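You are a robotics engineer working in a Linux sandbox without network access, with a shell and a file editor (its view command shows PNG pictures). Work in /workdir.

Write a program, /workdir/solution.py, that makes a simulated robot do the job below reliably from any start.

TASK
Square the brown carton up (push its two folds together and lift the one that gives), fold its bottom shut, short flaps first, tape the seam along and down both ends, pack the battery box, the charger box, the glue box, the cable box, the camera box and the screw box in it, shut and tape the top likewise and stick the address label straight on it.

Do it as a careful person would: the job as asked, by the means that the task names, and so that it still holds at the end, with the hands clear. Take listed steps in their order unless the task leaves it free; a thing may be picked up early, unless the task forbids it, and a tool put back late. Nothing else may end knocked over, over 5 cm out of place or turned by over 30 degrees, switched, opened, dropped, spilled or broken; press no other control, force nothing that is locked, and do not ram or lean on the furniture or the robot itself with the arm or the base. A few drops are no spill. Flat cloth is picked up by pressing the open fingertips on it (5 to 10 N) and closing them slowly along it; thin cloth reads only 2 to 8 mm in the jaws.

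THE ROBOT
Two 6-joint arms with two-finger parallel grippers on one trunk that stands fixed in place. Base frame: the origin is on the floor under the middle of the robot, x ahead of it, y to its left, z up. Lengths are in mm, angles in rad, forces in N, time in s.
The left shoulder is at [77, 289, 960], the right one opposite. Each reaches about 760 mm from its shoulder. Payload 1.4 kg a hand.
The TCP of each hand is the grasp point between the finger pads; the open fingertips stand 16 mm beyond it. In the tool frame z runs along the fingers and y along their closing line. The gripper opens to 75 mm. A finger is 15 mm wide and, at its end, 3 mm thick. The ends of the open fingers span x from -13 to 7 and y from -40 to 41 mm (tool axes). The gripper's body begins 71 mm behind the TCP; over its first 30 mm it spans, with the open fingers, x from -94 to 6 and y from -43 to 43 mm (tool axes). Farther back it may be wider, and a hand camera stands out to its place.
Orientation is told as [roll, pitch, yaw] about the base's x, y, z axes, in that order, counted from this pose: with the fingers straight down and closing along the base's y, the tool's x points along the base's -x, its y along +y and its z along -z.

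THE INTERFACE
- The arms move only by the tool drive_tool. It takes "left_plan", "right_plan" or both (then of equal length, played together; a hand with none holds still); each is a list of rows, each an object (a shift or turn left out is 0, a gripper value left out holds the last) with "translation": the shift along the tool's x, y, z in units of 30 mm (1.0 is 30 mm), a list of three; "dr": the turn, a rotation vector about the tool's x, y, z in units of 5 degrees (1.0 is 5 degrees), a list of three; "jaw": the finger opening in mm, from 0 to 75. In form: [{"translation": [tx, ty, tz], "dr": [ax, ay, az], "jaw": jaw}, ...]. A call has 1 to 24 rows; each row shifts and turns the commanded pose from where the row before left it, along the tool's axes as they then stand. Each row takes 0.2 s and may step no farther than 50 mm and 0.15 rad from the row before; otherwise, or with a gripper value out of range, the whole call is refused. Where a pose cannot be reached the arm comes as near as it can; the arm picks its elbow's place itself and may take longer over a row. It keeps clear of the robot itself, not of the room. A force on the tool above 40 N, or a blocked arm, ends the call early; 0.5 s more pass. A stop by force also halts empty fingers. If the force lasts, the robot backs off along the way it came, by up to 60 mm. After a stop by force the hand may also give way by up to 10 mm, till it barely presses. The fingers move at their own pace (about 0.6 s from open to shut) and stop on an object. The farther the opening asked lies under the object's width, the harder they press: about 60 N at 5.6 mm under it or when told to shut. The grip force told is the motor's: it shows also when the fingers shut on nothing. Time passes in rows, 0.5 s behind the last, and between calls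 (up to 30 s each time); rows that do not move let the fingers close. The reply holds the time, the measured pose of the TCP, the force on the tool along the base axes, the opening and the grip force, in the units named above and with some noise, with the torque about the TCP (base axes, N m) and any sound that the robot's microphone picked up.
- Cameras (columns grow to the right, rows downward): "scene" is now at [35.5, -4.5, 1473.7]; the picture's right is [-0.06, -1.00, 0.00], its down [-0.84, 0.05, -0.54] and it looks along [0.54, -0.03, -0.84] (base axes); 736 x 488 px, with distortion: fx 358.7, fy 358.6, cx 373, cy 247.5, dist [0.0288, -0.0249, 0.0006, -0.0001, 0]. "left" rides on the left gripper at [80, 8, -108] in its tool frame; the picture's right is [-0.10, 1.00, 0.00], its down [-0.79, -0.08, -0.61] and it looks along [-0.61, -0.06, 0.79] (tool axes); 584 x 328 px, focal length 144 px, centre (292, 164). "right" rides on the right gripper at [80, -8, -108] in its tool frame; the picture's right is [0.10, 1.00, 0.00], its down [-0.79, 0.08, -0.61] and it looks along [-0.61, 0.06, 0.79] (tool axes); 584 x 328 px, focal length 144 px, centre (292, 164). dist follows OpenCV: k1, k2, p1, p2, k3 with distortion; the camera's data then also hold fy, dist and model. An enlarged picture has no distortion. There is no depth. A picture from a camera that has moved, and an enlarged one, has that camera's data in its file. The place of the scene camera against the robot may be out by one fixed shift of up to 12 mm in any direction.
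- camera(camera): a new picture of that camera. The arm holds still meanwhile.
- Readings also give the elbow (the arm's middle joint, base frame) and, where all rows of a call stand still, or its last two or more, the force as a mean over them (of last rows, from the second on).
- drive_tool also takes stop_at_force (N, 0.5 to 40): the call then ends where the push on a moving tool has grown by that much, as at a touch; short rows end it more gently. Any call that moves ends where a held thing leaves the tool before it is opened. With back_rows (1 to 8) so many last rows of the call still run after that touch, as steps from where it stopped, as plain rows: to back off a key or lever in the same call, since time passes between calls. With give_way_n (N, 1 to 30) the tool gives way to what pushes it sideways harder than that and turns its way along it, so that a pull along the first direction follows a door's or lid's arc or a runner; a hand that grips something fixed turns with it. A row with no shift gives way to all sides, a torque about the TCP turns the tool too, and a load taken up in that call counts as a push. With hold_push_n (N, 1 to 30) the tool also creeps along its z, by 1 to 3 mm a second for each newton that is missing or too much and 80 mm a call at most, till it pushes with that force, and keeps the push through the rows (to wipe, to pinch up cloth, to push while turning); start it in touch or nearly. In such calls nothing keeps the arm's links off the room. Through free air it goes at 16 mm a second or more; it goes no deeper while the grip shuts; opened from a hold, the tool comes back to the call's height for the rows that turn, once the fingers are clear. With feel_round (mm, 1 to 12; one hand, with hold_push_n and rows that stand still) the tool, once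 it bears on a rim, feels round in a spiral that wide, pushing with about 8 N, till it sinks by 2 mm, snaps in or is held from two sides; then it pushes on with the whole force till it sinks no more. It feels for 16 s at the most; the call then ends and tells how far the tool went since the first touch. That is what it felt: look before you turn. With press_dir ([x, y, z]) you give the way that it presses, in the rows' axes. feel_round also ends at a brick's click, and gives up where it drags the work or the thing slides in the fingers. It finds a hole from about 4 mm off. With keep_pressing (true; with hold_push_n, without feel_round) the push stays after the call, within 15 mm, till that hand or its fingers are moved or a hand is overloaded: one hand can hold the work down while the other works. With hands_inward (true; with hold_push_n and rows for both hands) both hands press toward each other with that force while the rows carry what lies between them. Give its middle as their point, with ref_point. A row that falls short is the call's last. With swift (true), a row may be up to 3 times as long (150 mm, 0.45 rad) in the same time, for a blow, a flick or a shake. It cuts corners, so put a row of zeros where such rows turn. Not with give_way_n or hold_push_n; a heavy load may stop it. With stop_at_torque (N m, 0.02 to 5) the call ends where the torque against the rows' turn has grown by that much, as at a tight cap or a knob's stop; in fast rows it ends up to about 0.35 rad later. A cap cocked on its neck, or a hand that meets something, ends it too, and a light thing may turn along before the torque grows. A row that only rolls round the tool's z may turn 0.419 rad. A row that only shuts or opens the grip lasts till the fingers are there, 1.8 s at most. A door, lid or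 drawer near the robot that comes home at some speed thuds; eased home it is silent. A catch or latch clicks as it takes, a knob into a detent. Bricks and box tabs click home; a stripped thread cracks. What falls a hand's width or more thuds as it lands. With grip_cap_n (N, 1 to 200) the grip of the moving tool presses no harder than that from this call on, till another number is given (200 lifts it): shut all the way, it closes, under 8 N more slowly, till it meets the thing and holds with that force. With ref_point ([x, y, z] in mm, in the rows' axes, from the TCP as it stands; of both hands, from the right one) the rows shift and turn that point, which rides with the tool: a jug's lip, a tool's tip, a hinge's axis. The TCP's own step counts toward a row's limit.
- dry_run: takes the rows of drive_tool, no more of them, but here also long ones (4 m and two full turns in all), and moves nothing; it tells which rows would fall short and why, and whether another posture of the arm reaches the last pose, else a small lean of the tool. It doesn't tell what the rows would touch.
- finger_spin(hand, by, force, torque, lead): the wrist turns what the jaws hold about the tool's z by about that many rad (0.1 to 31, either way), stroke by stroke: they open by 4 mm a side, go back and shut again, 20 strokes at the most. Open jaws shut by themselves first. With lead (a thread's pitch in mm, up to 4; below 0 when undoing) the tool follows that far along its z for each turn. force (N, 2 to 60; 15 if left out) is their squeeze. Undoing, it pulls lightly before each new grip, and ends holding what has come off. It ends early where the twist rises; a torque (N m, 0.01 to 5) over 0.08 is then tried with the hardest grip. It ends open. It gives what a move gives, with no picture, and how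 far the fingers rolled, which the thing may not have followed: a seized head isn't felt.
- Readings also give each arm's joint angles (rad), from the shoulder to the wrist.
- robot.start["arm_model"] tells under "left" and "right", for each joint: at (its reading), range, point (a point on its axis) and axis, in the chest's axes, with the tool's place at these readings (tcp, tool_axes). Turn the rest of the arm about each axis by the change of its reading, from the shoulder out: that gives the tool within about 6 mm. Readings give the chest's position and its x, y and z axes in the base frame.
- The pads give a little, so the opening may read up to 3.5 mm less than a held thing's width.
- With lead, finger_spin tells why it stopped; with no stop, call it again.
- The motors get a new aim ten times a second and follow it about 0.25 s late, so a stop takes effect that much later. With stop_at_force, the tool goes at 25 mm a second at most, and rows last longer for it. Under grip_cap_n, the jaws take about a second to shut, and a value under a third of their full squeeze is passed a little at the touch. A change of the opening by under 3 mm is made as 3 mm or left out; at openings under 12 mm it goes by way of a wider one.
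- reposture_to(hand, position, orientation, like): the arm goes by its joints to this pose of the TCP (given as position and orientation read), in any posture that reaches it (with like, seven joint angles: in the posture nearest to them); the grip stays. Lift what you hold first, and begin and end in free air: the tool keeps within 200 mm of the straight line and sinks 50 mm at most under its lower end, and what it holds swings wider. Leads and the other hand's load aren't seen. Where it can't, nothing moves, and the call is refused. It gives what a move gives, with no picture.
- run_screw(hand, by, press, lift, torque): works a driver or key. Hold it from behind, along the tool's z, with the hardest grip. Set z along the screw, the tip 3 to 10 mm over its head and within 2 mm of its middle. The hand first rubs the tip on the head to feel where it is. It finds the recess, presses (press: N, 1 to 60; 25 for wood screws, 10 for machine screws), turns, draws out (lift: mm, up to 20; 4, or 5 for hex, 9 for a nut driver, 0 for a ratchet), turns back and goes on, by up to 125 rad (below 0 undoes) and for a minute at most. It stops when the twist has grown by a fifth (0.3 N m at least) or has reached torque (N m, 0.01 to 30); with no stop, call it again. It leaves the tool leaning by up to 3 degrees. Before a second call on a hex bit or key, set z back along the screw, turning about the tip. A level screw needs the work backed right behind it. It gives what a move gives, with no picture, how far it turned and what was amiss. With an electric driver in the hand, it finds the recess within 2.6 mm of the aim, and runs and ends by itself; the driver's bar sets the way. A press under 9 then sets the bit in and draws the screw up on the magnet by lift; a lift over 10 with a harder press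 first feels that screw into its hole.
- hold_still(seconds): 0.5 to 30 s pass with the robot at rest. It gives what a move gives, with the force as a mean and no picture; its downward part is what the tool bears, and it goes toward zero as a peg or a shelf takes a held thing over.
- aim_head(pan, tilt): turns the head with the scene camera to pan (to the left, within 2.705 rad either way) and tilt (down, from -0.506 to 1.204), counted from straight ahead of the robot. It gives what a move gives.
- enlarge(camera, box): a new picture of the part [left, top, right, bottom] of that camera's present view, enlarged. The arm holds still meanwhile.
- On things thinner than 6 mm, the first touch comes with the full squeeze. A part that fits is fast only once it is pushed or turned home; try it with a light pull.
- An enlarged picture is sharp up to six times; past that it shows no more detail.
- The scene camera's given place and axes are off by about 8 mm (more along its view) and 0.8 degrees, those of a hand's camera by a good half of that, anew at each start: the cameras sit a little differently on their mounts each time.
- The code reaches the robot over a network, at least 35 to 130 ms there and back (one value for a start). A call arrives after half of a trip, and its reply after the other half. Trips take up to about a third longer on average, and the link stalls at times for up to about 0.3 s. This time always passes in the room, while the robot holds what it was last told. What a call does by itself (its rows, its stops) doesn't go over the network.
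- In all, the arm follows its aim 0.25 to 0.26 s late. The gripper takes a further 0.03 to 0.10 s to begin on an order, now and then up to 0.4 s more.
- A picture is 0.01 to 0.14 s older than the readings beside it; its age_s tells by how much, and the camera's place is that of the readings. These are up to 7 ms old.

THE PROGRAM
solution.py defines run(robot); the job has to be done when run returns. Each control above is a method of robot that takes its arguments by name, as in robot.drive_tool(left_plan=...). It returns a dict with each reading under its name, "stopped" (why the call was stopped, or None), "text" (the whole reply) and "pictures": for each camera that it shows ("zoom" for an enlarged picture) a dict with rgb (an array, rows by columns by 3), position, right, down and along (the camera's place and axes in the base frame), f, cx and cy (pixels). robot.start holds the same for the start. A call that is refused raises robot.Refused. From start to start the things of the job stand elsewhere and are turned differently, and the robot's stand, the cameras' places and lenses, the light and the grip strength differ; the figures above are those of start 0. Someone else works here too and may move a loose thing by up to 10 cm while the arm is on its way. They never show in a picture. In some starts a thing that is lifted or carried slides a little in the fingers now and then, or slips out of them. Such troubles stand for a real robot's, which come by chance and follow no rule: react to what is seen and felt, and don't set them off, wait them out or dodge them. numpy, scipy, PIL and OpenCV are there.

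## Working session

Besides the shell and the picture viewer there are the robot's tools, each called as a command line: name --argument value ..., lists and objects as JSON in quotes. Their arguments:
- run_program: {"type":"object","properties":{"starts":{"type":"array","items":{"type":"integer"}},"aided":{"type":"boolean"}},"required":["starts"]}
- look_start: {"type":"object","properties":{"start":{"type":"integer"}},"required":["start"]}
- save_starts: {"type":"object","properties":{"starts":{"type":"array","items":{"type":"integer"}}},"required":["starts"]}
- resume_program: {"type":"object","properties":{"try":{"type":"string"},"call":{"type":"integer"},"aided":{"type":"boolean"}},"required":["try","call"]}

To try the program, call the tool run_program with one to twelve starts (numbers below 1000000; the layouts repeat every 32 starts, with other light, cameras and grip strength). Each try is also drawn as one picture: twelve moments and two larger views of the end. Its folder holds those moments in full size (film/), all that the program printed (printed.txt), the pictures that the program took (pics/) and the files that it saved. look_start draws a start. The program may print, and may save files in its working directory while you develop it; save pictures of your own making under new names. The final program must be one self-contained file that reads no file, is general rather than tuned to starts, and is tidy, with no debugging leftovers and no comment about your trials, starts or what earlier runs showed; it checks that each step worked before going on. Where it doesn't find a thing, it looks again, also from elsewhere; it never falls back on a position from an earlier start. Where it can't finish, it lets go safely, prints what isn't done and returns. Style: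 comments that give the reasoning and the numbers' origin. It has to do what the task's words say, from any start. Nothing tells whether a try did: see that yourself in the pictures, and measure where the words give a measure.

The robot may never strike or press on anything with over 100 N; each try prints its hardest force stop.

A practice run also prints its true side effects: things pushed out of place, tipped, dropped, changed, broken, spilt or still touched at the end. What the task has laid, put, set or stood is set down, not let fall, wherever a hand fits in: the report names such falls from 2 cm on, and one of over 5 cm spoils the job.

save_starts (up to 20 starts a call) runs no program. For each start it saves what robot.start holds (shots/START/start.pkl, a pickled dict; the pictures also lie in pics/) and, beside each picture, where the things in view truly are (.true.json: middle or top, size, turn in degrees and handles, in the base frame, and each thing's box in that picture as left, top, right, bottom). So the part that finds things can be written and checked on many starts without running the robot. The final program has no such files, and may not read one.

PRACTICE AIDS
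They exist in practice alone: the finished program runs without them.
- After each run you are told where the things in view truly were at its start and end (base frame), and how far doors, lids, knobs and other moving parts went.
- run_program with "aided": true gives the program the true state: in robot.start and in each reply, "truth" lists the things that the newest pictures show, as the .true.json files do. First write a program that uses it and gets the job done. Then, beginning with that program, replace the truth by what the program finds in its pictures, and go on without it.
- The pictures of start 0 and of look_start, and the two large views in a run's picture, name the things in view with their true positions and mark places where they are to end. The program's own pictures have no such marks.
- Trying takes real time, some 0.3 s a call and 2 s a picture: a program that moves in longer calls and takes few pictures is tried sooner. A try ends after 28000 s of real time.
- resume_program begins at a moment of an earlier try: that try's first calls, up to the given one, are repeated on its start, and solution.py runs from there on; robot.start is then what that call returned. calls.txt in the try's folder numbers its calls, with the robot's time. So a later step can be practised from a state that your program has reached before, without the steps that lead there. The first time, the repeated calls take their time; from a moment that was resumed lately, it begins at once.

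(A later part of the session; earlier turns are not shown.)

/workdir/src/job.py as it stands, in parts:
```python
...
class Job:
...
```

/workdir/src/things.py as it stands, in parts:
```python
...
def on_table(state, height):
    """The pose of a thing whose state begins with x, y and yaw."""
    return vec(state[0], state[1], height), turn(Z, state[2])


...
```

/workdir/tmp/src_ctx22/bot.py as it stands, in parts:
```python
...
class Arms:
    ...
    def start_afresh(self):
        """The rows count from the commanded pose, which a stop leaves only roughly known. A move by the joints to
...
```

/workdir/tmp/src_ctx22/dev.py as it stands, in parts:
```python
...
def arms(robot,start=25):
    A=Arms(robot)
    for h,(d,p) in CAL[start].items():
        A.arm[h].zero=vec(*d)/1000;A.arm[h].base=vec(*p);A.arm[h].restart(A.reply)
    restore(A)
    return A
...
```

```bash
cd /workdir && diff -u tmp/src_ctx22/plan.py src/plan.py; diff -u tmp/src_ctx22/scene.py src/scene.py; diff -u tmp/src_ctx22/poses.py src/poses.py; diff -u tmp/src_ctx22/find.py src/find.py; diff -u tmp/src_ctx22/things.py src/things.py; cat src/dbg.py | head -120
```

```text
--- tmp/src_ctx22/plan.py	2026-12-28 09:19:18.866708491 +0000
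+++ src/plan.py	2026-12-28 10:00:36.414410940 +0000
@@ -209,6 +209,23 @@
         end, mark = best_of([start + far * vec(cos(way), sin(way), 0) for far in range(40, 281, 40) for way in range(0, 360, 10)], rating)
         return end, lean_for(end)[0], mark
 
+    def pushing(self, name, place):
+        """The poses of a fingertip that pushes a box off the ones that it rests on, and their rating. The tip passes
+        as low as it can over all that lies flat, and the box comes to lie some 80 mm farther on, on free table."""
+        scene, blocks, left = self.scene, self.scene.blocks(name), self.scene.world["table"][1, 1]
+
+        def poses(height, way, lean):
+            return [pointing_pose("left", local((*place[:2], way), along, 0, TABLE + height), lean) for along in (-70, -30, 10, 50)]
+
+        def rating(option):
+            end = vec(*local((*place[:2], option[1]), 80, 0, 0)[:2], option[1])
+            mark = min(1 + gap(footprint(end, (-35, 35), (-35, 35)), blocks) / 20, self.support(end, 60), (left - end[1] - 60) / 15)
+            return mark if mark < -1 else min(mark, *(0.6 + scene.room("left", pose, blocks) for pose in poses(*option)))
+
+        heights = sorted(size[2] + 6 for size in BOXES.values() if size[2] >= BOXES[name][2])
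+        option, mark = best_of(itertools.product(heights, range(0, 360, 20), (10, 30, 50)), rating)
+        return poses(*option), mark
+
     def out_of_the_way(self, name, state):
         """The rating of a place for a box or the gun: below 0 in the way of the work, 0.3 or more outside it, the
         more the better it can be taken upright when its turn comes."""
--- tmp/src_ctx22/scene.py	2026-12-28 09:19:18.866752821 +0000
+++ src/scene.py	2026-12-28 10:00:36.414095250 +0000
@@ -83,20 +83,25 @@
                 break
         return found, best
 
-    def seek(self, name, fresh=True):
+    def patch_of(self, name, *state):
+        """Where in the overview a thing's colours are, or None; state is what follows its x, y and yaw."""
+        place, score = search(self.overview, {**self.world, name: vec(0, 0, 0, *state)}, name, (self.on_table | {"board"}) - {name})
+        return place if score > 0.3 else None
+
+    def seek(self, name, fresh=True, least=SEEN):
         """Seek a flat thing on the whole table, if need be with the head turned elsewhere."""
         for aim in HEAD:
             fresh = fresh or aim != HEAD[0]
             if fresh:
                 self.aim(*aim)
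-            place, score = search(self.overview, self.world, name, (self.on_table | {"board"}) - {name})
-            self.world[name] = np.r_[place, self.world[name][3:]]
-            found = score > 0.3
+            place = self.patch_of(name, *self.world[name][3:])
+            found = place is not None
             if found:
+                self.world[name] = np.r_[place, self.world[name][3:]]
                 view = self.look_closer(name) if fresh else self.overview
                 if fresh:
                     self.either_side_up(name, lambda: self.best_match(name, [self.world[name]], view, (25, 25, 12), (40, 10, 4), 1))
-                found = self.locate(name, [view], (25, 25, 12), 40)
+                found = self.locate(name, [view], (25, 25, 12), 40, least)
             if found:
                 break
         if aim != HEAD[0]:
--- tmp/src_ctx22/poses.py	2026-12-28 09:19:18.867205002 +0000
+++ src/poses.py	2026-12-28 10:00:36.414177430 +0000
@@ -100,11 +100,15 @@
             for skew, forward, side in leans for yaw in yaws]
 
 
+def pointing_pose(hand, spot, lean):
+    """A fingertip at this spot, leaning away from the shoulder."""
+    return tip_at(spot, leaning(heading(spot - SHOULDER[hand]), lean, 0, 75 * SIDE[hand]))
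+
+
 def drawing_pose(name, place, lean, above=0.0):
     """A fingertip on the middle of a box's top, or of the gun's roll."""
-    hand = hand_for(name)
     spot = local(place, *ROLL[:2], GUN_HEIGHT + 24.5) if name == "gun" else local(place, 0, 0, TABLE + BOXES[name][2])
-    return tip_at(spot + above * Z, leaning(heading(spot - SHOULDER[hand]), lean, 0, 75 * SIDE[hand]))
+    return pointing_pose(hand_for(name), spot + above * Z, lean)
 
 
 def skew_of(grasp):
--- tmp/src_ctx22/things.py	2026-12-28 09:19:18.866664391 +0000
+++ src/things.py	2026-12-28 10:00:36.413815030 +0000
@@ -17,8 +17,9 @@
 CARTON_WEIGHT, BOX_WEIGHT = 1.5, 0.8
 # The instruction board's width and height, the depth of the base that it stands on, and its lean.
 BOARD, BOARD_BASE, BOARD_LEAN = (420.0, 297.0), 182.0, 25.0
-# The label juts 22 mm from its feeder. The fingertips take the first 12, and it stays straight for 26 beyond them.
-LABEL, LABEL_HEIGHT, LABEL_GRIP, LABEL_STIFF = (114.0, 76.0), 815.0, -45.0, 26.0
+# The label juts 22 mm from its feeder. The fingertips aim 17 mm in and get some 10, since the soft arm stays behind
+# and the hand's camera sees the label a little too near. It stays straight for 26 mm beyond them.
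+LABEL, LABEL_HEIGHT, LABEL_GRIP, LABEL_STIFF = (114.0, 76.0), 815.0, -40.0, 26.0
 # The tape gun, seen from above with the handle toward -x, from the middle of its bounding box.
 ROLL, ROLL_RADIUS, HUB_RADIUS, ROLLER, HANDLE_Y = vec(36.5, 10, 0), 53.5, 37.0, vec(142.5, -49, 0), -17.0
 GUN_HEIGHT, GUN_WEIGHT, GUN_BALANCE = TABLE + 29, 4.4, vec(20, 0, 0)
@@ -45,8 +46,8 @@
 
 
 def box_shape(name, state):
-    """The state is x, y, yaw and, in the carton, the height of the underside. The white box shows against the table by
-    its bright top alone, the others by their colour."""
+    """The state is x, y, yaw and, unless it lies on the table, the height of the underside. The white box shows
+    against the table by its bright top alone, the others by their colour."""
     (length, width, height), material = BOXES[name], material_of(name)
     foot = height if material == "white" else 0
     part = block((-length / 2, -width / 2, foot), (length / 2, width / 2, height))


# ======== development logging (never part of the final file)
import copy, pickle, time, traceback
np.set_printoptions(precision=1, suppress=True, linewidth=250)
LOGF = open('log.txt', 'w'); REC = {'views': {}, 'fits': [], 'states': []}; TRUTH = {}; NOW = {'n': 0, 't': 0, 'depth': 0}
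def log(*a):
    print(f"[{NOW['n']:3d} {NOW['t']:4.0f}]" + ' ' * NOW['depth'], *a, file=LOGF, flush=True)
class Spy:
    def __init__(s, robot): s._r = robot; s.start = robot.start; s.Refused = robot.Refused
    def __getattr__(s, name):
        f = getattr(s._r, name)
        def g(**k):
            r = f(**k); NOW['n'] += 1; NOW['t'] = r.get('t', NOW['t'])
            for t in r.get('truth', []): TRUTH[t['name'].replace('brown carton ', '')] = dict(t, n=NOW['n'])
            return r
        return g
def true_of(name):
    if name == 'carton':
        s = ''
        if 'inside' in TRUTH: s += f"inside {TRUTH['inside'].get('top')} {TRUTH['inside'].get('yaw')} "
        for k, t in TRUTH.items():
            if 'now' in t and t['n'] == NOW['n'] and k != 'back wall': s += ''.join(w[0] for w in k.replace(' flap', '').split()) + f"={t['now']:.0f} "
        return s
    t = TRUTH.get({'gun': 'red tape gun', 'slip': 'red tape gun', 'label': 'address label'}.get(name, name + ' box'))
    return t and f"{t.get('centre')} {t.get('yaw')} tilt {t.get('tilt')} @{t['n']}"
_look = Scene.look
def look(self, camera, box=None):
    v = _look(self, camera, box); v.n = NOW['n']
    REC['views'][v.n] = {k: x for k, x in vars(v).items() if k not in ('rgb', 'light', 'tint', 'matches')}; REC['grey'] = self.grey
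    return v
Scene.look = look
_fit = fit
def fit(world, views, names, free, plays):
    before = copy.deepcopy(world); t0 = time.process_time(); share = _fit(world, views, names, free, plays)
    REC['fits'].append((NOW['n'], before, [v.n for v in views], names, free, plays, share, copy.deepcopy(world)))
    if names == ['carton'] and share < 0.8 and len(plays) > 3: pass
    elif len(names) == 1: log(f'FIT {names[0]} {share:.2f}', [v.n for v in views], world[names[0]], '| true', true_of(names[0]))
    else: log(f'FIT {share:.2f} cpu {time.process_time() - t0:.1f}', {k: world[k] for k in free if k in ERRORS})
    return share
WATCH = []
def true_roller(arms):
    g = TRUTH['red tape gun']; p, R = arms.pose('right'); c = np.array(g['centre']); d = unit(c - g['handles'][0]); z = -R[:, 2]; z = unit(z - d * (z @ d))
    gx = from_rotvec(-z * math.atan2(18, 93.5)) @ d
    return c + 141.5 * gx - 50.5 * np.cross(z, gx), gx
def watch_carton(arms): return '| ' + true_of('carton')
def watch_roller(arms):
    t = TRUTH['inside']; K = turn(Z, wrap(t['yaw'], 180) + 90); p, gx = true_roller(arms); g = K.T @ gx
    return f"| roller {np.round(K.T @ (p - t['top'])).astype(int)} g{math.degrees(math.atan2(g[1], -g[2])):.0f} skew{math.degrees(g[0]):.0f} in {t['top']} {t['yaw']}"
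def force_of(arms, h):
    a = arms.arm[h]; q = read_joints(arms.reply, h); c = joints_for(h, *a.sent)
    if c is None: return np.zeros(3)
    w = 1 / (stiction(q) * STIFFNESS); tau = (c - q - a.bend(q, 0 * Z)) * STIFFNESS
    return np.linalg.lstsq(a.lever(q, a.point) * w[:, None], tau * w, rcond=None)[0]
def lead_of(arms, h, sent):
    q = joints_for(h, *sent); d = apart(sent, read_pose(arms.reply, h))[0]
    j = 0 if q is None else np.abs(q - read_joints(arms.reply, h)).max()
    return f' LEAD{d:.0f}/{j:.2f}' if (d > 78 or j > 0.19) and np.any(arms.arm[h].push) else ''
_send = Arms.send
def send(self, commands, jaw, options):
    try: _send(self, commands, jaw, options)
    finally:
        r = self.reply
        log(f'm{len(commands) - 1}', *(f"{h[0]}:{np.round(self.spot(h)).astype(int)} lag{np.round(self.lag(h)).astype(int)} P{np.round(self.arm[h].push).astype(int)} w{self.width(h):.0f}{lead_of(self, h, commands[-1][h])}" for h in commands[0]),
            r['stopped'] or '', *(v for k, v in r.items() if 'sound' in k or 'heard' in k or 'reach' in k), *(w(self) for w in WATCH))
Arms.send = send
def traced(name, f):
    def g(self, *a, **k):
        log('>', name, *(x for x in a if isinstance(x, (str, int)) or (isinstance(x, np.ndarray) and x.size < 5))); NOW['depth'] += 1
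        try: return f(self, *a, **k)
        except Exception as e:
            log('EXC', name, repr(e)); raise
        finally: NOW['depth'] -= 1
    return g
for _n in ('look_round make_room refind push_off take put park keep_room slide_flat hold_ledge square_once carry draw_near fold_short_flaps crease_long_flaps see_gun_in_hand shut_long_flaps lay_tape tape pack '
           'centre_in_carton take_label stick_label return_gun back_off').split():
    if hasattr(Job, _n): setattr(Job, _n, traced(_n, getattr(Job, _n)))
STOP_AFTER = None
_attempt = Job.attempt
def attempt(self, name, step):
    log('=====', name)
    REC['states'].append((NOW['n'], name, pickle.dumps((self.world, {h: vars(a) for h, a in self.arms.arm.items()}, self.scene.on_table, self.scene.feeder, self.scene.grey,
                                                        self.held, self.packed, self.gun_home, self.plan and {k: v for k, v in vars(self.plan).items() if k != 'scene'}))))
    try: ok = _attempt(self, name, step)
    except Exception:
        log(traceback.format_exc()); print(traceback.format_exc()[-700:]); ok = False
    if name == 'look round' and ok:
        REC['world'] = copy.deepcopy(self.world); p = self.plan
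        log('PLAN', p.tipping, p.taping, p.packing, p.squaring, 'table', self.world['table'].ravel(), 'board', self.world['board'])
        for k in ('carton', 'gun', 'label', *BOXES): log(k, self.world[k][:3], true_of(k))
    pickle.dump(REC, open('rec.pkl', 'wb'))
    return ok and name != STOP_AFTER
Job.attempt = attempt
OLDS = None
_steps = Job.steps
def steps(self):
    s = _steps(self)
    if not OLDS: return s
    OLD = min(OLDS, key=lambda o: abs(o[0] - self.robot.start['t']))
    import base64
    world, arm, self.scene.on_table, self.scene.feeder, self.scene.grey, self.held, self.packed, self.gun_home, plan = pickle.loads(base64.b64decode(OLD[2]))
    self.world.update(world); self.plan = Plan.__new__(Plan); vars(self.plan).update(plan, scene=self.scene)
    for h in HANDS:
        vars(self.arms.arm[h]).update(arm[h]); log(h, 'off', apart(self.arms.pose(h), self.arms.goal(h)))
    self.scene.aim(*HEAD[0])
    return s[[name for name, _ in s].index(OLD[1]):]
Job.steps = steps
_run = run
def run(robot):
    _run(Spy(robot))
```

```bash
cd /workdir && sed -n 1,290p src/job.py
```

```text
# ---------------------------------------------------------------- the job

class Job:
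    def __init__(self, robot):
        self.robot, self.arms = robot, Arms(robot)
        self.scene = Scene(robot, self.arms)
        self.world, self.plan = self.scene.world, None
        self.held, self.packed, self.gun_home, self.tape_laid = {}, set(), None, False

    @property
    def carton(self):
        return self.world["carton"]

    @property
    def tipped(self):
        return round(self.carton[TIPPED])

    def supposing(self, entries, values):
        """The carton's state with these entries changed."""
        state = self.carton.copy()
        state[entries] = values
        return state

    def expect(self, entries, values):
        """Note what a move should have done to the carton, so that the next look seeks it there."""
        self.world["carton"] = self.supposing(entries, values)

    def flaps(self, short):
        """The entries of the state for the short or the long flaps that are uppermost."""
        return np.array([0, 2]) + (4 if self.tipped == 1 else 8) + (0 if short else 1)

    def shut(self, short):
        """Flaps that are known to be shut for good have exactly 90 degrees."""
        return np.all(self.carton[self.flaps(short)] == 90)

    def long_flaps(self):
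        """The angles of the near long flap, which is the left hand's, and of the far one."""
        angles = self.carton[self.flaps(short=False)]
        return angles[::-1] if self.tipped == 1 else angles

    def check_carton(self, *others):
        """Look at the carton with the arms out of the way; one that holds the gun is aside already."""
        self.scene.rest(*(hand for hand in HANDS if hand == "left" or hand not in self.held))
        if not others and self.tipped in TOP and self.shut(short=True) and not self.shut(short=False):
            others = [self.supposing(self.flaps(short=False), angles) for angles in itertools.product((53, 25, 0), repeat=2)]
        self.scene.see_carton(*others)

    def confirm_carton(self):
        """Someone may have moved it while the hands were on their way."""
        before = self.carton
        if not self.scene.locate("carton", [self.scene.look_closer("carton")], (8, 8, 3), play=15) or distance(before, self.carton) > 12:
            raise Failed("the carton is not where it was")
        self.world["carton"] = before

    # ---- taking and putting

    def holds(self, hand):
        """Whether the hand still has its load; a lost one is forgotten."""
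        if hand in self.held and self.held[hand][0] != "label" and self.arms.width(hand) < 10:
            print(f"the {self.held[hand][0]} has slipped out")
            self.forget(hand)
        return hand in self.held

    def forget(self, hand):
        arm = self.arms.arm[hand]
        arm.load, arm.point, arm.carried = (0.0, np.zeros(3)), TIP, EMPTY
        self.held.pop(hand, None)

    def note_grip(self, hand, name, grasp):
        arm, held = self.arms.arm[hand], inverse(grasp)
        self.held[hand] = name, grasp
        self.scene.on_table.discard(name)
        arm.carried = balls_of(name, held)
        if name == "gun":
            arm.load = GUN_WEIGHT, held[0] + held[1] @ GUN_BALANCE

    def best_grasp(self, name, grasps):
        blocks = self.scene.blocks(name)
        return best_of(grasps, lambda grasp: self.plan.grasp_room(name, self.world[name], grasp, blocks))

    def still_there(self, hand, name):
        """Whether the hand sees the thing under it; if not, someone has moved it and it is sought anew."""
        if self.scene.locate_under(hand, name):
            return True
        self.scene.rest(hand)
        self.scene.find(name)
        return False

    def take(self, name, grasp):
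        """Pick a thing up. False if it has been moved, so that the grasp must be chosen anew."""
        arms, scene, hand = self.arms, self.scene, hand_for(name)
        planned, width = compose(frame_of(name, self.world[name]), grasp), width_in(name, grasp)
        jaw = best_of((width + 24, width + 14), lambda jaw: 2 * scene.room(hand, planned, scene.blocks(name), jaw=jaw))[0]
        scene.go(hand, shifted(planned, 55 * Z), jaw=min(jaw, 75))
        if not self.still_there(hand, name):
            return False
        pose = compose(frame_of(name, self.world[name]), grasp)
        if np.any(np.array(apart(pose, planned)) > (12, 8)) or width_in(name, grasp) != width:
            return False
        arms.line(hand, shifted(pose, 28 * Z), step=15)
        arms.settle(hand, tries=3)
        arms.line(hand, pose, step=8)
        arms.settle(hand, within=3, tries=1)
        # The fingers centre the thing between them; any other miss stays in the grasp.
        miss = pose[1].T @ (arms.pose(hand)[0] - pose[0]) * (1, 0, 1)
        arms.grip(hand, 0, grip_cap_n=200 if name == "gun" else 40)
        if not 10 < arms.grip(hand, 0) < width + 8:
            arms.grip(hand, min(jaw, 75))
            arms.shift(hand, 55 * Z, step=15)
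            self.plan.missed.append(pose)
            raise Failed(f"the fingers did not close on the {name}")
        self.note_grip(hand, name, squared(shifted(grasp, grasp[1] @ miss)))
        self.world[name] = self.world[name] + skew_of(grasp) * Z
        arms.shift(hand, 55 * Z, step=12)
        return self.holds(hand)

    def let_go(self, hand, opening):
        if not self.holds(hand):
            raise Failed("the load was lost on the way")
        self.forget(hand)
        self.arms.grip(hand, min(self.arms.width(hand) + opening, 75), grip_cap_n=200)

    def put(self, hand, place):
        """The hand aims 2 mm too low, so that the load stands before the fingers open."""
        arms, scene, (name, grasp) = self.arms, self.scene, self.held[hand]
        pose = compose(frame_of(name, place), grasp)
        scene.go(hand, shifted(pose, 55 * Z))
        arms.line(hand, shifted(pose, 14 * Z), step=12)
        arms.settle(hand, within=2.5, tries=2)
        arms.line(hand, shifted(pose, -2 * Z), step=4)
        too_high = max(-arms.lag(hand)[2], 0)
        if name in BOXES and too_high > 15 and place is not self.world[name]:
            # The box has slid far in the fingers, or another one (18 mm high at least) has come to lie here. It goes
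            # back to where it was taken: the hand is in the way of a look, and a load is not carried off the table.
            arms.shift(hand, 60 * Z, step=15)
            self.put(hand, self.world[name])
            scene.rest(hand)
            scene.moved_boxes()
            raise Failed(f"the {name} did not come down at its new place")
        self.let_go(hand, 16)
        self.world[name] = np.array(place[:3])
        scene.on_table.add(name)
        arms.shift(hand, (60 + too_high) * Z, step=15)
        scene.locate_under(hand, name)

    def refind(self, name):
        """Seek a thing that is neither in a hand nor known to be on the table."""
        if name in self.scene.on_table or self.holds(hand_for(name)):
            return
        self.scene.rest()
        # A fallen box whose outline does not fit well may lean on others or lie on one.
        for _ in range(3 if name in BOXES else 0):
            if self.scene.seek(name, least=0.85):
                return
            if not self.push_off(name):
                break
        self.scene.find(name)

    def push_off(self, name):
        """Push a box off the ones that it rests on. False if it is not in sight or there is no room for that."""
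        arms, scene = self.arms, self.scene
        place = scene.patch_of(name, TABLE + 15)
        poses, mark = ([], -1) if place is None else self.plan.pushing(name, place)
        if mark < -0.3:
            return False
        scene.go("left", shifted(poses[0], 60 * Z), jaw=0)
        arms.line("left", poses[0], step=10)
        arms.settle("left")
        arms.follow({"left": poses[1:]}, step=6)
        arms.line("left", shifted(blend(poses[-1], poses[-2], 0.4), 60 * Z), step=12)
        scene.rest("left")
        scene.moved_boxes()
        return True

    def draw_near(self, name, end, lean):
        """A fingertip presses on the thing, the harder the heavier it is, and takes it along."""
        arms, scene, hand, start = self.arms, self.scene, hand_for(name), self.world[name]
        scene.go(hand, drawing_pose(name, start, lean, 35), jaw=0)
        if not self.still_there(hand, name) or distance(start, self.world[name]) > 30:
            return
        start = self.world[name]
        arms.line(hand, drawing_pose(name, start, lean, 12), step=12)
        arms.settle(hand, within=2, tries=3)
        arms.line(hand, drawing_pose(name, start, lean), push=-(6 if name == "gun" else 3) * Z, step=4)
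        arms.line(hand, drawing_pose(name, end, lean), step=8)
        arms.shift(hand, 35 * Z, push=0 * Z, step=9)
        self.world[name] = vec(*end[:2], start[2])
        self.still_there(hand, name)

    def park(self, name, may_wait=False):
        """Move a box or the gun out of the way of the work, if possible to where it can be taken upright. One that
        may wait is not dragged through a narrow gap, where it could catch and topple."""
        hand = hand_for(name)
        for _ in range(6):
            self.refind(name)
            if self.holds(hand):
                return self.put(hand, self.plan.parking(*self.held[hand])[0])
            grasps, blocks = grasps_for(name), self.scene.obstacles(name)
            marks = [min(self.plan.grasp_room(name, self.world[name], grasp, blocks), 0.6) - 0.3 * (abs(skew_of(grasp)) > 10) for grasp in grasps]
            if max(marks) < (-0.3 if name == "gun" else 0.35):
                end, lean, mark = self.plan.drawing(name)
                if may_wait and max(*marks, mark - 0.7) < 0:
                    return
                if mark > max(max(marks) + 0.5, -0.5):
                    self.draw_near(name, end, lean)
                    continue
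            likely = [grasps[k] for k in np.argsort(np.negative(marks), kind="stable")[:4] if marks[k] > max(max(marks) - 0.25, -0.6)]
            if not likely:
                raise Failed(f"the {name} lies out of reach")
            self.take(name, best_of(likely, lambda grasp: 0.4 + self.plan.parking(name, squared(grasp))[1])[0])
        raise Failed(f"the {name} could not be picked up")

    def fetch(self, name):
        """Take a box or the gun with the upright grasp that its use needs."""
        for _ in range(5):
            self.refind(name)
            if self.holds(hand_for(name)):
                return
            grasp, mark = self.best_grasp(name, grasps_for(name, upright=True))
            if mark < 0.1:
                self.park(name)
            else:
                self.take(name, grasp)
        raise Failed(f"the {name} could not be picked up")

    # ---- getting ready

    def look_round(self):
        self.arms.start_afresh()
        self.scene.survey()
        self.plan, self.gun_home = Plan(self.scene), self.world["gun"].copy()

    def make_room(self):
        """Things in the way go first, the leftmost before the others; then the boxes that cannot be taken upright."""
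        for name, _ in list(self.held.values()):
            self.park(name)
        for limit, names in ((0, ("gun", *BOXES)), (0.6, BOXES)):
            for name in sorted(names, key=lambda name: -self.world[name][1]):
                self.refind(name)
                if self.plan.out_of_the_way(name, self.world[name]) < limit:
                    self.park(name, may_wait=limit > 0)

    def keep_room(self):
        """Someone may have moved a box back into the way, and the gun may have slipped out there."""
        lost = ["gun"] * ("gun" not in self.scene.on_table)
        self.scene.rest()
        self.refind("gun")
        for name in lost + self.scene.moved_boxes():
            if self.plan.out_of_the_way(name, self.world[name]) < 0:
                self.park(name)
        self.scene.rest()

    def see_lying(self):
        """Look at the carton on its long wall. Once its walls have been raised, their angle is measured too."""
        self.scene.rest()
        if self.carton[WALLS] != FLAT:
            self.check_carton(*(self.supposing(WALLS, walls) for walls in (55, 20, 5)))
        elif not self.scene.locate("carton", [self.scene.look_closer("carton")], play=40):
            self.scene.find("carton")
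            self.scene.turn_right_way_round(self.scene.look_closer("carton"))

    def slide_flat(self, end):
        """Two fingertips press on the carton, 4 N each, and take it along. If it stands askew, they flatten it first."""
        arms, start, walls = self.arms, self.carton[:3], self.carton[WALLS]
        across, blocks = turn(Z, -(start[2] + wrap(end[2] - start[2]) / 2)) @ Y, self.scene.blocks("carton")

        def poses(hand, option):
            spot = vec(0, -HALF_WIDE, TABLE + 2 * CARD) + SIDE[hand] * option[0] * across
            way = [local(flat_between(start, end, t), *spot) for t in np.linspace(0, 1, 5)]
            facing = heading(way[2] - SHOULDER[hand])
            return [tip_at(point, leaning(facing, option[1], 0, 60 * SIDE[hand])) for point in way]

        def rating(hand, option):
            return min(self.scene.room(hand, pose, blocks, (0, 0, -4)) for pose in poses(hand, option)[::2])

        def above(hand, angle, height):
            """Over the upper layer's spot while the walls have this angle."""
            return shifted(ways[hand][0], turn(Z, start[2]) @ vec(0, 1 - cos(angle), sin(angle)) * 2 * HALF_WIDE + height * Z)

        spreads = (150, 110) if abs(across[1]) > 0.8 and walls < 10 else (110,)
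        ways = both(lambda hand: poses(hand, best_of(itertools.product(spreads, (15, 30, 45, 0, 55)), functools.partial(rating, hand))[0]))
        for hand in HANDS:
            self.scene.go(hand, above(hand, walls, 30), jaw=0)
        arms.follow(both(lambda hand: [above(hand, angle, 12) for angle in (*np.arange(walls, FLAT, -10), 0)]), step=12)
        arms.together(lambda hand: ways[hand][0], lambda hand: -4 * Z, step=4)
        slip = both(lambda hand: (arms.spot(hand) - arms.spot(hand, ways[hand][0])) * (1, 1, 0))
        arms.follow(both(lambda hand: [shifted(pose, slip[hand]) for pose in ways[hand][1:]]), step=8)
        for _ in range(2):
```

```bash
cd /workdir && grep -n 'EXC\|=====\|> \|FIT charger' runs/132_start1102/log.txt | sed -n '/pack the charger/,$p' | head -40 | cut -c1-170; echo; grep -n 'EXC\|=====\|> \|FIT charger' runs/132_start1103/log.txt | sed -n '/pack the charger/,$p' | head -30 | cut -c1-170
```

```text
971:[708 1260] ===== pack the charger box
972:[708 1260] > pack charger
975:[710 1266]  > take charger
977:[712 1271]   FIT charger 1.00 [712] [329.4 322.9 -89.5] | true None
984:[720 1280]   EXC take Failed('a move was cut short (stopped in row 5 (left hand): the held thing left the tool; the commanded pose is now the measured one)')
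985:[720 1280]  EXC pack Failed('a move was cut short (stopped in row 5 (left hand): the held thing left the tool; the commanded pose is now the measured one)')
986:[720 1280] > back_off
990:[723 1285] > pack charger
996:[732 1303]  FIT charger 1.00 [732] [326.9 316.4 -89.2] | true None
997:[732 1303]  FIT charger 1.00 [732] [326.9 316.4 -89.2] | true None
998:[732 1303]  > take charger
1000:[734 1308]   FIT charger 1.00 [734] [327.6 316.9 -89.3] | true None
1006:[741 1318]   EXC take Failed('a move was cut short (stopped in row 5 (left hand): the held thing left the tool; the commanded pose is now the measured one)')
1007:[741 1318]  EXC pack Failed('a move was cut short (stopped in row 5 (left hand): the held thing left the tool; the commanded pose is now the measured one)')
1008:[741 1318] > back_off
1012:[744 1323] > pack charger
1018:[753 1341]  FIT charger 0.42 [753] [329.7 292.5 -83.9] | true None
1019:[753 1341]  FIT charger 0.33 [753] [318.7 287.6 -82.7] | true None
1020:[753 1341]  FIT charger 0.42 [753] [329.7 292.5 -83.9] | true None
1021:[756 1343]  FIT charger 0.45 [756] [329.3 287.9 -83.6] | true None
1022:[756 1343]  FIT charger 0.38 [756] [318.3 283.5 -82.6] | true None
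1023:[756 1343]  FIT charger 0.45 [756] [329.3 287.9 -83.6] | true None
1024:[759 1345]  FIT charger 0.35 [759] [329.5 318.3 -72.7] | true None
1025:[759 1345]  FIT charger 0.39 [759] [335.7 293.9 -69.5] | true None
1026:[759 1345]  FIT charger 0.35 [759] [329.5 318.3 -72.7] | true None
1027:[761 1347]  EXC pack Failed('the charger is not in sight')
1028:[761 1347] > back_off
1032:[764 1351] > pack charger
1038:[773 1365]  FIT charger 0.40 [773] [330.3 292.3 -83.9] | true None
1039:[773 1365]  FIT charger 0.39 [773] [319.1 287.6 -84.4] | true None
1040:[773 1365]  FIT charger 0.40 [773] [330.3 292.3 -83.9] | true None
1041:[776 1367]  FIT charger 0.44 [776] [329.2 287.8 -83.4] | true None
1042:[776 1367]  FIT charger 0.35 [776] [317.6 283.  -82.9] | true None
1043:[776 1367]  FIT charger 0.44 [776] [329.2 287.8 -83.4] | true None
1044:[779 1369]  FIT charger 0.36 [779] [332.4 308.8 -72.7] | true None
1045:[779 1369]  FIT charger 0.39 [779] [335.5 294.1 -69.9] | true None
1046:[779 1369]  FIT charger 0.36 [779] [332.4 308.8 -72.7] | true None
1047:[781 1371]  EXC pack Failed('the charger is not in sight')
1048:[781 1371] > back_off
1052:[784 1375] > pack charger

697:[527  977] ===== pack the charger box
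698:[527  977] > pack charger
702:[530  984]  > take charger
704:[532  989]   FIT charger 1.00 [532] [378.7 426.7 -89.9] | true None
714:[543 1004]  EXC pack Failed('a move was cut short (stopped in row 8 (left hand): the held thing left the tool; the commanded pose is now the measured one)')
715:[543 1004] > back_off
719:[546 1008] > pack charger
726:[556 1027]  FIT charger 0.44 [556] [456.1 351.3 -18.6] | true None
727:[556 1027]  FIT charger 0.42 [556] [448.2 351.5 -18.5] | true None
728:[556 1027]  FIT charger 0.44 [556] [456.1 351.3 -18.6] | true None
729:[559 1029]  FIT charger 0.10 [559] [449.6 354.6  21. ] | true None
730:[559 1029]  FIT charger 0.11 [559] [444.5 350.2  18.6] | true None
731:[559 1029]  FIT charger 0.10 [559] [449.6 354.6  21. ] | true None
732:[562 1031]  FIT charger 0.42 [562] [457.8 353.5 -17.4] | true None
733:[562 1031]  FIT charger 0.38 [562] [451.4 352.6 -17.3] | true None
734:[562 1031]  FIT charger 0.42 [562] [457.8 353.5 -17.4] | true None
735:[564 1033]  EXC pack Failed('the charger is not in sight')
736:[564 1033] > back_off
740:[567 1036] > pack charger
746:[576 1050]  FIT charger 0.39 [576] [455.6 351.5 -18.3] | true None
747:[576 1050]  FIT charger 0.39 [576] [448.7 351.3 -18.4] | true None
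748:[576 1050]  FIT charger 0.39 [576] [455.6 351.5 -18.3] | true None
749:[579 1052]  FIT charger 0.21 [579] [437.5 352.3  19.3] | true None
750:[579 1052]  FIT charger 0.12 [579] [445.1 350.6  18.6] | true None
751:[579 1052]  FIT charger 0.21 [579] [437.5 352.3  19.3] | true None
752:[582 1055]  FIT charger 0.39 [582] [457.2 353.7 -17.3] | true None
753:[582 1055]  FIT charger 0.39 [582] [451.7 352.5 -17.9] | true None
754:[582 1055]  FIT charger 0.39 [582] [457.2 353.7 -17.3] | true None
755:[584 1056]  EXC pack Failed('the charger is not in sight')
756:[584 1056] > back_off
```

```bash
cd /workdir && cat > tmp/fallen.py <<'E'
_steps2 = Job.steps
def steps(self):
    s = _steps2(self)
    self.scene.on_table.discard('charger'); self.arms.start_afresh()
    return s
Job.steps = steps
STOP_AFTER = 'pack the glue box'
E
grep -n "def start_afresh" -A12 src/bot.py; ./rs.sh "132_start1102 132_start1103" "pack the charger box" tmp/fallen.py; grep -n '=====' runs/132_start1101/log.txt | cut -c1-80
```

```text
104:    def start_afresh(self):
105-        """The rows count from the commanded pose, which a stop leaves only roughly known. A move by the joints to
106-        where the hand is (a little off, if that is too near the robot's stand) makes it known again."""
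107-        for hand, arm in self.arm.items():
108-            p, R = read_pose(self.reply, hand)
109-            for away in (0, 15, 40):
110-                with contextlib.suppress(self.robot.Refused):
111-                    self.reply = self.robot.reposture_to(hand=hand, position=(p + away * unit(X + Z)).tolist(),
112-                                                         orientation=self.reply[hand + "_orientation"], like=self.reply[hand + "_joint angles"])
113-                    p = p + away * unit(X + Z)
114-                    break
115-            arm.restart(self.reply)
116-            arm.sent = p, R
/workdir/runs/132_start1102 call 708 t 1260.0
/workdir/runs/132_start1103 call 527 t 977.0
1:[  0    0] ===== look round
51:[ 48   85] ===== make room
184:[150  237] ===== square the carton up
265:[218  402] ===== turn its bottom up
294:[240  441] ===== fold the bottom flaps
351:[287  543] ===== tape the bottom
479:[377  715] ===== stand it upright
546:[423  805] ===== pack the battery box
567:[442  836] ===== pack the charger box
590:[463  874] ===== pack the glue box
612:[483  916] ===== pack the cable box
640:[508  961] ===== pack the camera box
670:[535 1002] ===== pack the screw box
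699:[561 1040] ===== fold the top flaps
754:[606 1136] ===== tape the top
885:[696 1311] ===== stick the label on
960:[766 1428] ===== put the tape gun back
994:[780 1446] ===== clear the hands
```

resume_program --try "runs/132_start1103" --call 546 --aided true

```text
start 1103: the program ran to its end; ended at 1239 s after 162 calls; force stops 0; side effects: none; picture: runs/134_start1103/film.png
truly, at the start (base frame, mm): brown carton middle [495.0, -231.0, 742.0], turned -76.0 degrees; battery box middle [428.0, 159.0, 749.0], turned 4.0 degrees; brown carton inside top [452.0, -242.0, 828.0], turned -76.0 degrees; charger box middle [525.0, 56.0, 757.0], turned 91.0 degrees; glue box middle [490.0, 362.0, 753.0], turned -143.0 degrees; cable box middle [618.0, 113.0, 752.0], turned -106.0 degrees; camera box middle [493.0, 264.0, 751.0], turned -168.0 degrees; screw box middle [611.0, -43.0, 750.0], turned -157.0 degrees; address label middle [596.0, 263.0, 815.0], turned -95.0 degrees; brown carton left bottom flap middle [399.0, -219.0, 749.0], turned to 0.0 degrees (shut 90.0, open 0.0); brown carton front bottom flap middle [404.0, -254.0, 742.0], turned to 0.0 degrees (shut 90.0, open 0.0); brown carton left wall middle [486.0, -197.0, 749.0], turned to 2.0 degrees (shut 90.0, open 0.0); brown carton left top flap middle [573.0, -175.0, 749.0], turned to 0.0 degrees (shut 90.0, open 0.0); brown carton back bottom flap middle [446.0, -419.0, 752.0], turned to 0.0 degrees (shut 90.0, open 0.0); brown carton back wall middle [537.0, -396.0, 752.0], turned to 178.0 degrees (shut 90.0, open 0.0)
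truly, at the end (base frame, mm): brown carton middle [493.0, -27.0, 792.0], turned -91.0 degrees; battery box middle [400.0, -31.0, 756.0], turned -92.0 degrees; brown carton inside top [407.0, -25.0, 748.0], turned -91.0 degrees; charger box middle [461.0, -29.0, 762.0], turned 91.0 degrees; glue box middle [353.0, -34.0, 760.0], turned 88.0 degrees; cable box middle [387.0, 193.0, 752.0], turned 180.0 degrees; camera box middle [363.0, 338.0, 751.0], turned 95.0 degrees; screw box middle [443.0, 428.0, 750.0], turned -95.0 degrees; address label middle [596.0, 263.0, 815.0], turned -95.0 degrees
truly, parts that move: brown carton left bottom flap turns from 90 (shut) to 0 (open) degrees: 0 at the start, -1.7 to 156.5 on the way, 89.9 at the end; brown carton front bottom flap turns from 90 (shut) to 0 (open) degrees: 0 at the start, -0.1 to 90.4 on the way, 90.2 at the end; brown carton left wall turns from 90 (shut) to 0 (open) degrees: 2 at the start, 2 to 135 on the way, 87.7 at the end; brown carton left top flap turns from 90 (shut) to 0 (open) degrees: 0 at the start, 0 to 1.7 on the way, 0.3 at the end; brown carton back bottom flap turns from 90 (shut) to 0 (open) degrees: 0 at the start, 0 to 90.5 on the way, 90.1 at the end; brown carton back wall turns from 90 (shut) to 0 (open) degrees: 178 at the start, 45 to 178 on the way, 92.3 at the end; brown carton back top flap turns from 90 (shut) to 0 (open) degrees: 0 at the start, -0.9 to 2.1 on the way, 1 at the end; brown carton front top flap turns from 90 (shut) to 0 (open) degrees: 0.3 at the start, -1.5 to 0.3 on the way, -1.5 at the end
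Not done: pack the glue box; pack the cable box; pack the camera box; pack the screw box; fold the top flaps; tape the top; stick the label on
```

resume_program --try "runs/132_start1102" --call 744 --aided true

```text
start 1102: the program ran to its end; ended at 1398 s after 81 calls; force stops 1, the hardest at 40 N; side effects: order battery on the floor; order charger is still touched; picture: runs/135_start1102/film.png
truly, at the start (base frame, mm): battery box middle [285.0, -15.0, 749.0], turned 2.0 degrees; brown carton inside top [345.0, -205.0, 828.0], turned -90.0 degrees; charger box middle [240.0, 65.0, 757.0], turned -93.0 degrees; glue box middle [343.0, 63.0, 753.0], turned 13.0 degrees; cable box middle [415.0, -15.0, 752.0], turned -2.0 degrees; camera box middle [421.0, 141.0, 751.0], turned 111.0 degrees; screw box middle [286.0, 201.0, 750.0], turned 6.0 degrees; address label middle [565.0, 50.0, 815.0], turned -90.0 degrees; brown carton left bottom flap middle [300.0, -170.0, 749.0], turned to 0.0 degrees (shut 90.0, open 0.0); brown carton front bottom flap middle [296.0, -205.0, 742.0], turned to 0.0 degrees (shut 90.0, open 0.0); brown carton left wall middle [390.0, -170.0, 749.0], turned to 2.0 degrees (shut 90.0, open 0.0); brown carton back bottom flap middle [296.0, -375.0, 752.0], turned to 0.0 degrees (shut 90.0, open 0.0); brown carton back wall middle [390.0, -375.0, 752.0], turned to 178.0 degrees (shut 90.0, open 0.0); brown carton left top flap middle [480.0, -170.0, 749.0], turned to 0.0 degrees (shut 90.0, open 0.0); brown carton front top flap middle [484.0, -205.0, 742.0], turned to 0.0 degrees (shut 90.0, open 0.0); brown carton back top flap middle [484.0, -375.0, 752.0], turned to 0.0 degrees (shut 90.0,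 open 0.0)
truly, at the end (base frame, mm): brown carton middle [465.0, -369.0, 746.0], turned -92.0 degrees; battery box middle [421.0, 400.0, 14.0], turned 135.0 degrees; brown carton inside top [421.0, -371.0, 833.0], turned -92.0 degrees; charger box middle [139.0, 523.0, 984.0], turned 60.0 degrees; glue box middle [373.0, 256.0, 753.0], turned 1.0 degrees; cable box middle [422.0, 178.0, 752.0], turned 0.0 degrees; camera box middle [260.0, 330.0, 751.0], turned 90.0 degrees; screw box middle [284.0, 207.0, 750.0], turned -45.0 degrees; address label middle [565.0, 50.0, 815.0], turned -90.0 degrees; brown carton back bottom flap middle [365.0, -536.0, 750.0], turned to 0.4 degrees (shut 90.0, open 0.0); red tape gun middle [386.0, -667.0, 775.0], turned -10.0 degrees; brown carton front bottom flap middle [372.0, -366.0, 746.0], turned to 0.1 degrees (shut 90.0, open 0.0); brown carton left bottom flap middle [377.0, -331.0, 755.0], turned to -1.1 degrees (shut 90.0, open 0.0); brown carton back wall middle [459.0, -539.0, 750.0], turned to 178.0 degrees (shut 90.0, open 0.0); brown carton left wall middle [467.0, -334.0, 754.0], turned to 2.0 degrees (shut 90.0, open 0.0)
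truly, parts that move: brown carton left bottom flap turns from 90 (shut) to 0 (open) degrees: 0 at the start, -1.3 to 0.2 on the way, -1.1 at the end; brown carton front bottom flap turns from 90 (shut) to 0 (open) degrees: 0 at the start, -0.2 to 0.1 on the way, 0.1 at the end; brown carton left wall turns from 90 (shut) to 0 (open) degrees: 2 at the start, 2 to 2 on the way, 2 at the end; brown carton back bottom flap turns from 90 (shut) to 0 (open) degrees: 0 at the start, 0 to 0.4 on the way, 0.4 at the end; brown carton back wall turns from 90 (shut) to 0 (open) degrees: 178 at the start, 178 to 178 on the way, 178 at the end; brown carton left top flap turns from 90 (shut) to 0 (open) degrees: 0 at the start, 0 to 0 on the way, 0 at the end; brown carton front top flap turns from 90 (shut) to 0 (open) degrees: 0 at the start, 0 to 0.2 on the way, 0.2 at the end; brown carton back top flap turns from 90 (shut) to 0 (open) degrees: 0 at the start, 0 to 0 on the way, 0 at the end
pack the charger box: the carton is not in sight as it should be
pack the charger box: the carton is not in sight as it should be
pack the charger box: the carton is not in sight as it should be
pack the charger box: the carton is not in sight as it should be
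pack the charger box: the carton is not in sight as it should be
pack the charger box: the carton is not in sight as it should be
Not done: pack the charger box; pack the glue box; pack the cable box; pack the camera box; pack the screw box; fold the top flaps; tape the top; stick the label on
```

```bash
cd /workdir && grep -n 'EXC\|=====\|> \|FIT charger\|FIT glue' runs/134_start1103/log.txt | head -70 | cut -c1-170; cat runs/134_start1103/printed.txt | head
```

```text
3:[  4 1010] ===== pack the charger box
4:[  4 1010] > pack charger
9:[  9 1022]  > refind charger
12:[ 14 1030]   FIT charger 0.43 [14] [456.  351.4 -18.6] | true [434.0, 345.0, 780.0] 133.0 tilt 90 @14
13:[ 14 1030]   FIT charger 0.39 [14] [448.3 351.4 -18.5] | true [434.0, 345.0, 780.0] 133.0 tilt 90 @14
14:[ 14 1030]   FIT charger 0.43 [14] [456.  351.4 -18.6] | true [434.0, 345.0, 780.0] 133.0 tilt 90 @14
15:[ 17 1032]   FIT charger 0.23 [17] [435.3 352.2  19.1] | true [434.0, 345.0, 780.0] 133.0 tilt 90 @17
16:[ 17 1032]   FIT charger 0.12 [17] [443.5 349.3  16.5] | true [434.0, 345.0, 780.0] 133.0 tilt 90 @17
17:[ 17 1032]   FIT charger 0.23 [17] [435.3 352.2  19.1] | true [434.0, 345.0, 780.0] 133.0 tilt 90 @17
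18:[ 20 1034]   FIT charger 0.42 [20] [457.8 353.5 -17.4] | true [434.0, 345.0, 780.0] 133.0 tilt 90 @20
19:[ 20 1034]   FIT charger 0.39 [20] [448.9 353.4 -17.3] | true [434.0, 345.0, 780.0] 133.0 tilt 90 @20
20:[ 20 1034]   FIT charger 0.42 [20] [457.8 353.5 -17.4] | true [434.0, 345.0, 780.0] 133.0 tilt 90 @20
21:[ 22 1036]   > push_off charger
29:[ 30 1055]    FIT glue 0.17 [30] [503.1 347.1  41.5] | true [518.0, 337.0, 753.0] -106.0 tilt 0 @30
30:[ 33 1056]    FIT glue 0.20 [33] [512.8 336.7  58.4] | true [518.0, 337.0, 753.0] -106.0 tilt 0 @33
31:[ 33 1056]    FIT glue 0.21 [33] [509.  338.3  56.1] | true [518.0, 337.0, 753.0] -106.0 tilt 0 @33
32:[ 33 1056]    FIT glue 0.20 [33] [512.8 336.7  58.4] | true [518.0, 337.0, 753.0] -106.0 tilt 0 @33
33:[ 36 1058]    FIT glue 0.24 [36] [508.1 336.9  54.9] | true [518.0, 337.0, 753.0] -106.0 tilt 0 @36
34:[ 36 1058]    FIT glue 0.19 [36] [505.3 336.1  55.9] | true [518.0, 337.0, 753.0] -106.0 tilt 0 @36
35:[ 36 1058]    FIT glue 0.24 [36] [508.1 336.9  54.9] | true [518.0, 337.0, 753.0] -106.0 tilt 0 @36
36:[ 39 1060]    FIT glue 0.22 [39] [510.8 340.9  53. ] | true [518.0, 337.0, 753.0] -106.0 tilt 0 @39
37:[ 39 1060]    FIT glue 0.18 [39] [508.9 338.   56.5] | true [518.0, 337.0, 753.0] -106.0 tilt 0 @39
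38:[ 39 1060]    FIT glue 0.22 [39] [510.8 340.9  53. ] | true [518.0, 337.0, 753.0] -106.0 tilt 0 @39
42:[ 44 1064]   FIT charger 0.33 [44] [486.6 297.3  -9.3] | true [468.0, 290.0, 780.0] 168.0 tilt 90 @44
43:[ 44 1064]   FIT charger 0.32 [44] [460.7 273.5  -3.1] | true [468.0, 290.0, 780.0] 168.0 tilt 90 @44
44:[ 44 1064]   FIT charger 0.33 [44] [486.6 297.3  -9.3] | true [468.0, 290.0, 780.0] 168.0 tilt 90 @44
45:[ 47 1066]   FIT charger 0.32 [47] [466.8 285.9  -6.3] | true [468.0, 290.0, 780.0] 168.0 tilt 90 @47
46:[ 47 1066]   FIT charger 0.37 [47] [460.2 291.3   0.4] | true [468.0, 290.0, 780.0] 168.0 tilt 90 @47
47:[ 47 1066]   FIT charger 0.32 [47] [466.8 285.9  -6.3] | true [468.0, 290.0, 780.0] 168.0 tilt 90 @47
48:[ 50 1068]   FIT charger 0.33 [50] [486.7 289.7 -10.2] | true [468.0, 290.0, 780.0] 168.0 tilt 90 @50
49:[ 50 1068]   FIT charger 0.30 [50] [462.2 279.8 -12.2] | true [468.0, 290.0, 780.0] 168.0 tilt 90 @50
50:[ 50 1068]   FIT charger 0.33 [50] [486.7 289.7 -10.2] | true [468.0, 290.0, 780.0] 168.0 tilt 90 @50
51:[ 52 1070]   > push_off charger
60:[ 61 1090]    FIT glue 0.14 [61] [500.  344.8  39.8] | true [519.0, 334.0, 753.0] -102.0 tilt 0 @61
61:[ 64 1091]    FIT glue 1.00 [64] [524.5 328.9  77.1] | true [519.0, 334.0, 753.0] -102.0 tilt 0 @64
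62:[ 64 1091]    FIT glue 1.00 [64] [524.5 328.9  77.1] | true [519.0, 334.0, 753.0] -102.0 tilt 0 @64
66:[ 67 1093]   FIT charger 1.00 [67] [476.3 240.  -15. ] | true [472.0, 245.0, 757.0] 165.0 tilt 0 @67
67:[ 67 1093]   FIT charger 1.00 [67] [476.3 240.  -15. ] | true [472.0, 245.0, 757.0] 165.0 tilt 0 @67
68:[ 67 1093]  > take charger
70:[ 69 1098]   FIT charger 1.00 [69] [477.1 239.  -15.1] | true [472.0, 245.0, 757.0] 165.0 tilt 0 @69
79:[ 77 1107]  > refind charger
91:[ 89 1128] ===== pack the glue box
92:[ 89 1128] > pack glue
96:[ 92 1134]  > refind glue
97:[ 92 1134]  > park glue
98:[ 92 1134]   > refind glue
99:[ 92 1134]   > draw_near glue [531.5 368.3  77.1] 20
101:[ 94 1139]    FIT glue 0.84 [94] [525.9 327.4  77.1] | true [519.0, 334.0, 753.0] -102.0 tilt 0 @94
109:[102 1147]    FIT glue 0.84 [102] [535.6 364.4  79. ] | true [528.0, 368.0, 753.0] -101.0 tilt 0 @102
110:[102 1147]   > refind glue
111:[102 1147]   > take glue
113:[104 1153]    FIT glue 1.00 [104] [534.4 363.6  78.7] | true [528.0, 368.0, 753.0] -101.0 tilt 0 @104
121:[111 1161]   > refind glue
122:[111 1161]   > put left [512. 413. -90.]
131:[120 1178]    FIT glue 1.00 [120] [512.7 409.9 -90.4] | true [507.0, 414.0, 753.0] 90.0 tilt 0 @120
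132:[120 1178]  > refind glue
133:[120 1178]  > take glue
135:[122 1179]   FIT glue 1.00 [122] [512.4 409.6 -90.4] | true [507.0, 414.0, 753.0] 90.0 tilt 0 @122
144:[130 1188]  > refind glue
156:[142 1208] ===== put the tape gun back
157:[142 1208] > return_gun
158:[142 1208]  > refind gun
159:[142 1208]  > take gun
178:[152 1220]  > refind gun
179:[152 1220]  > put right [ 557.  -602.5   -5.4]
187:[159 1229] ===== clear the hands
Not done: pack the glue box; pack the cable box; pack the camera box; pack the screw box; fold the top flaps; tape the top; stick the label on
```

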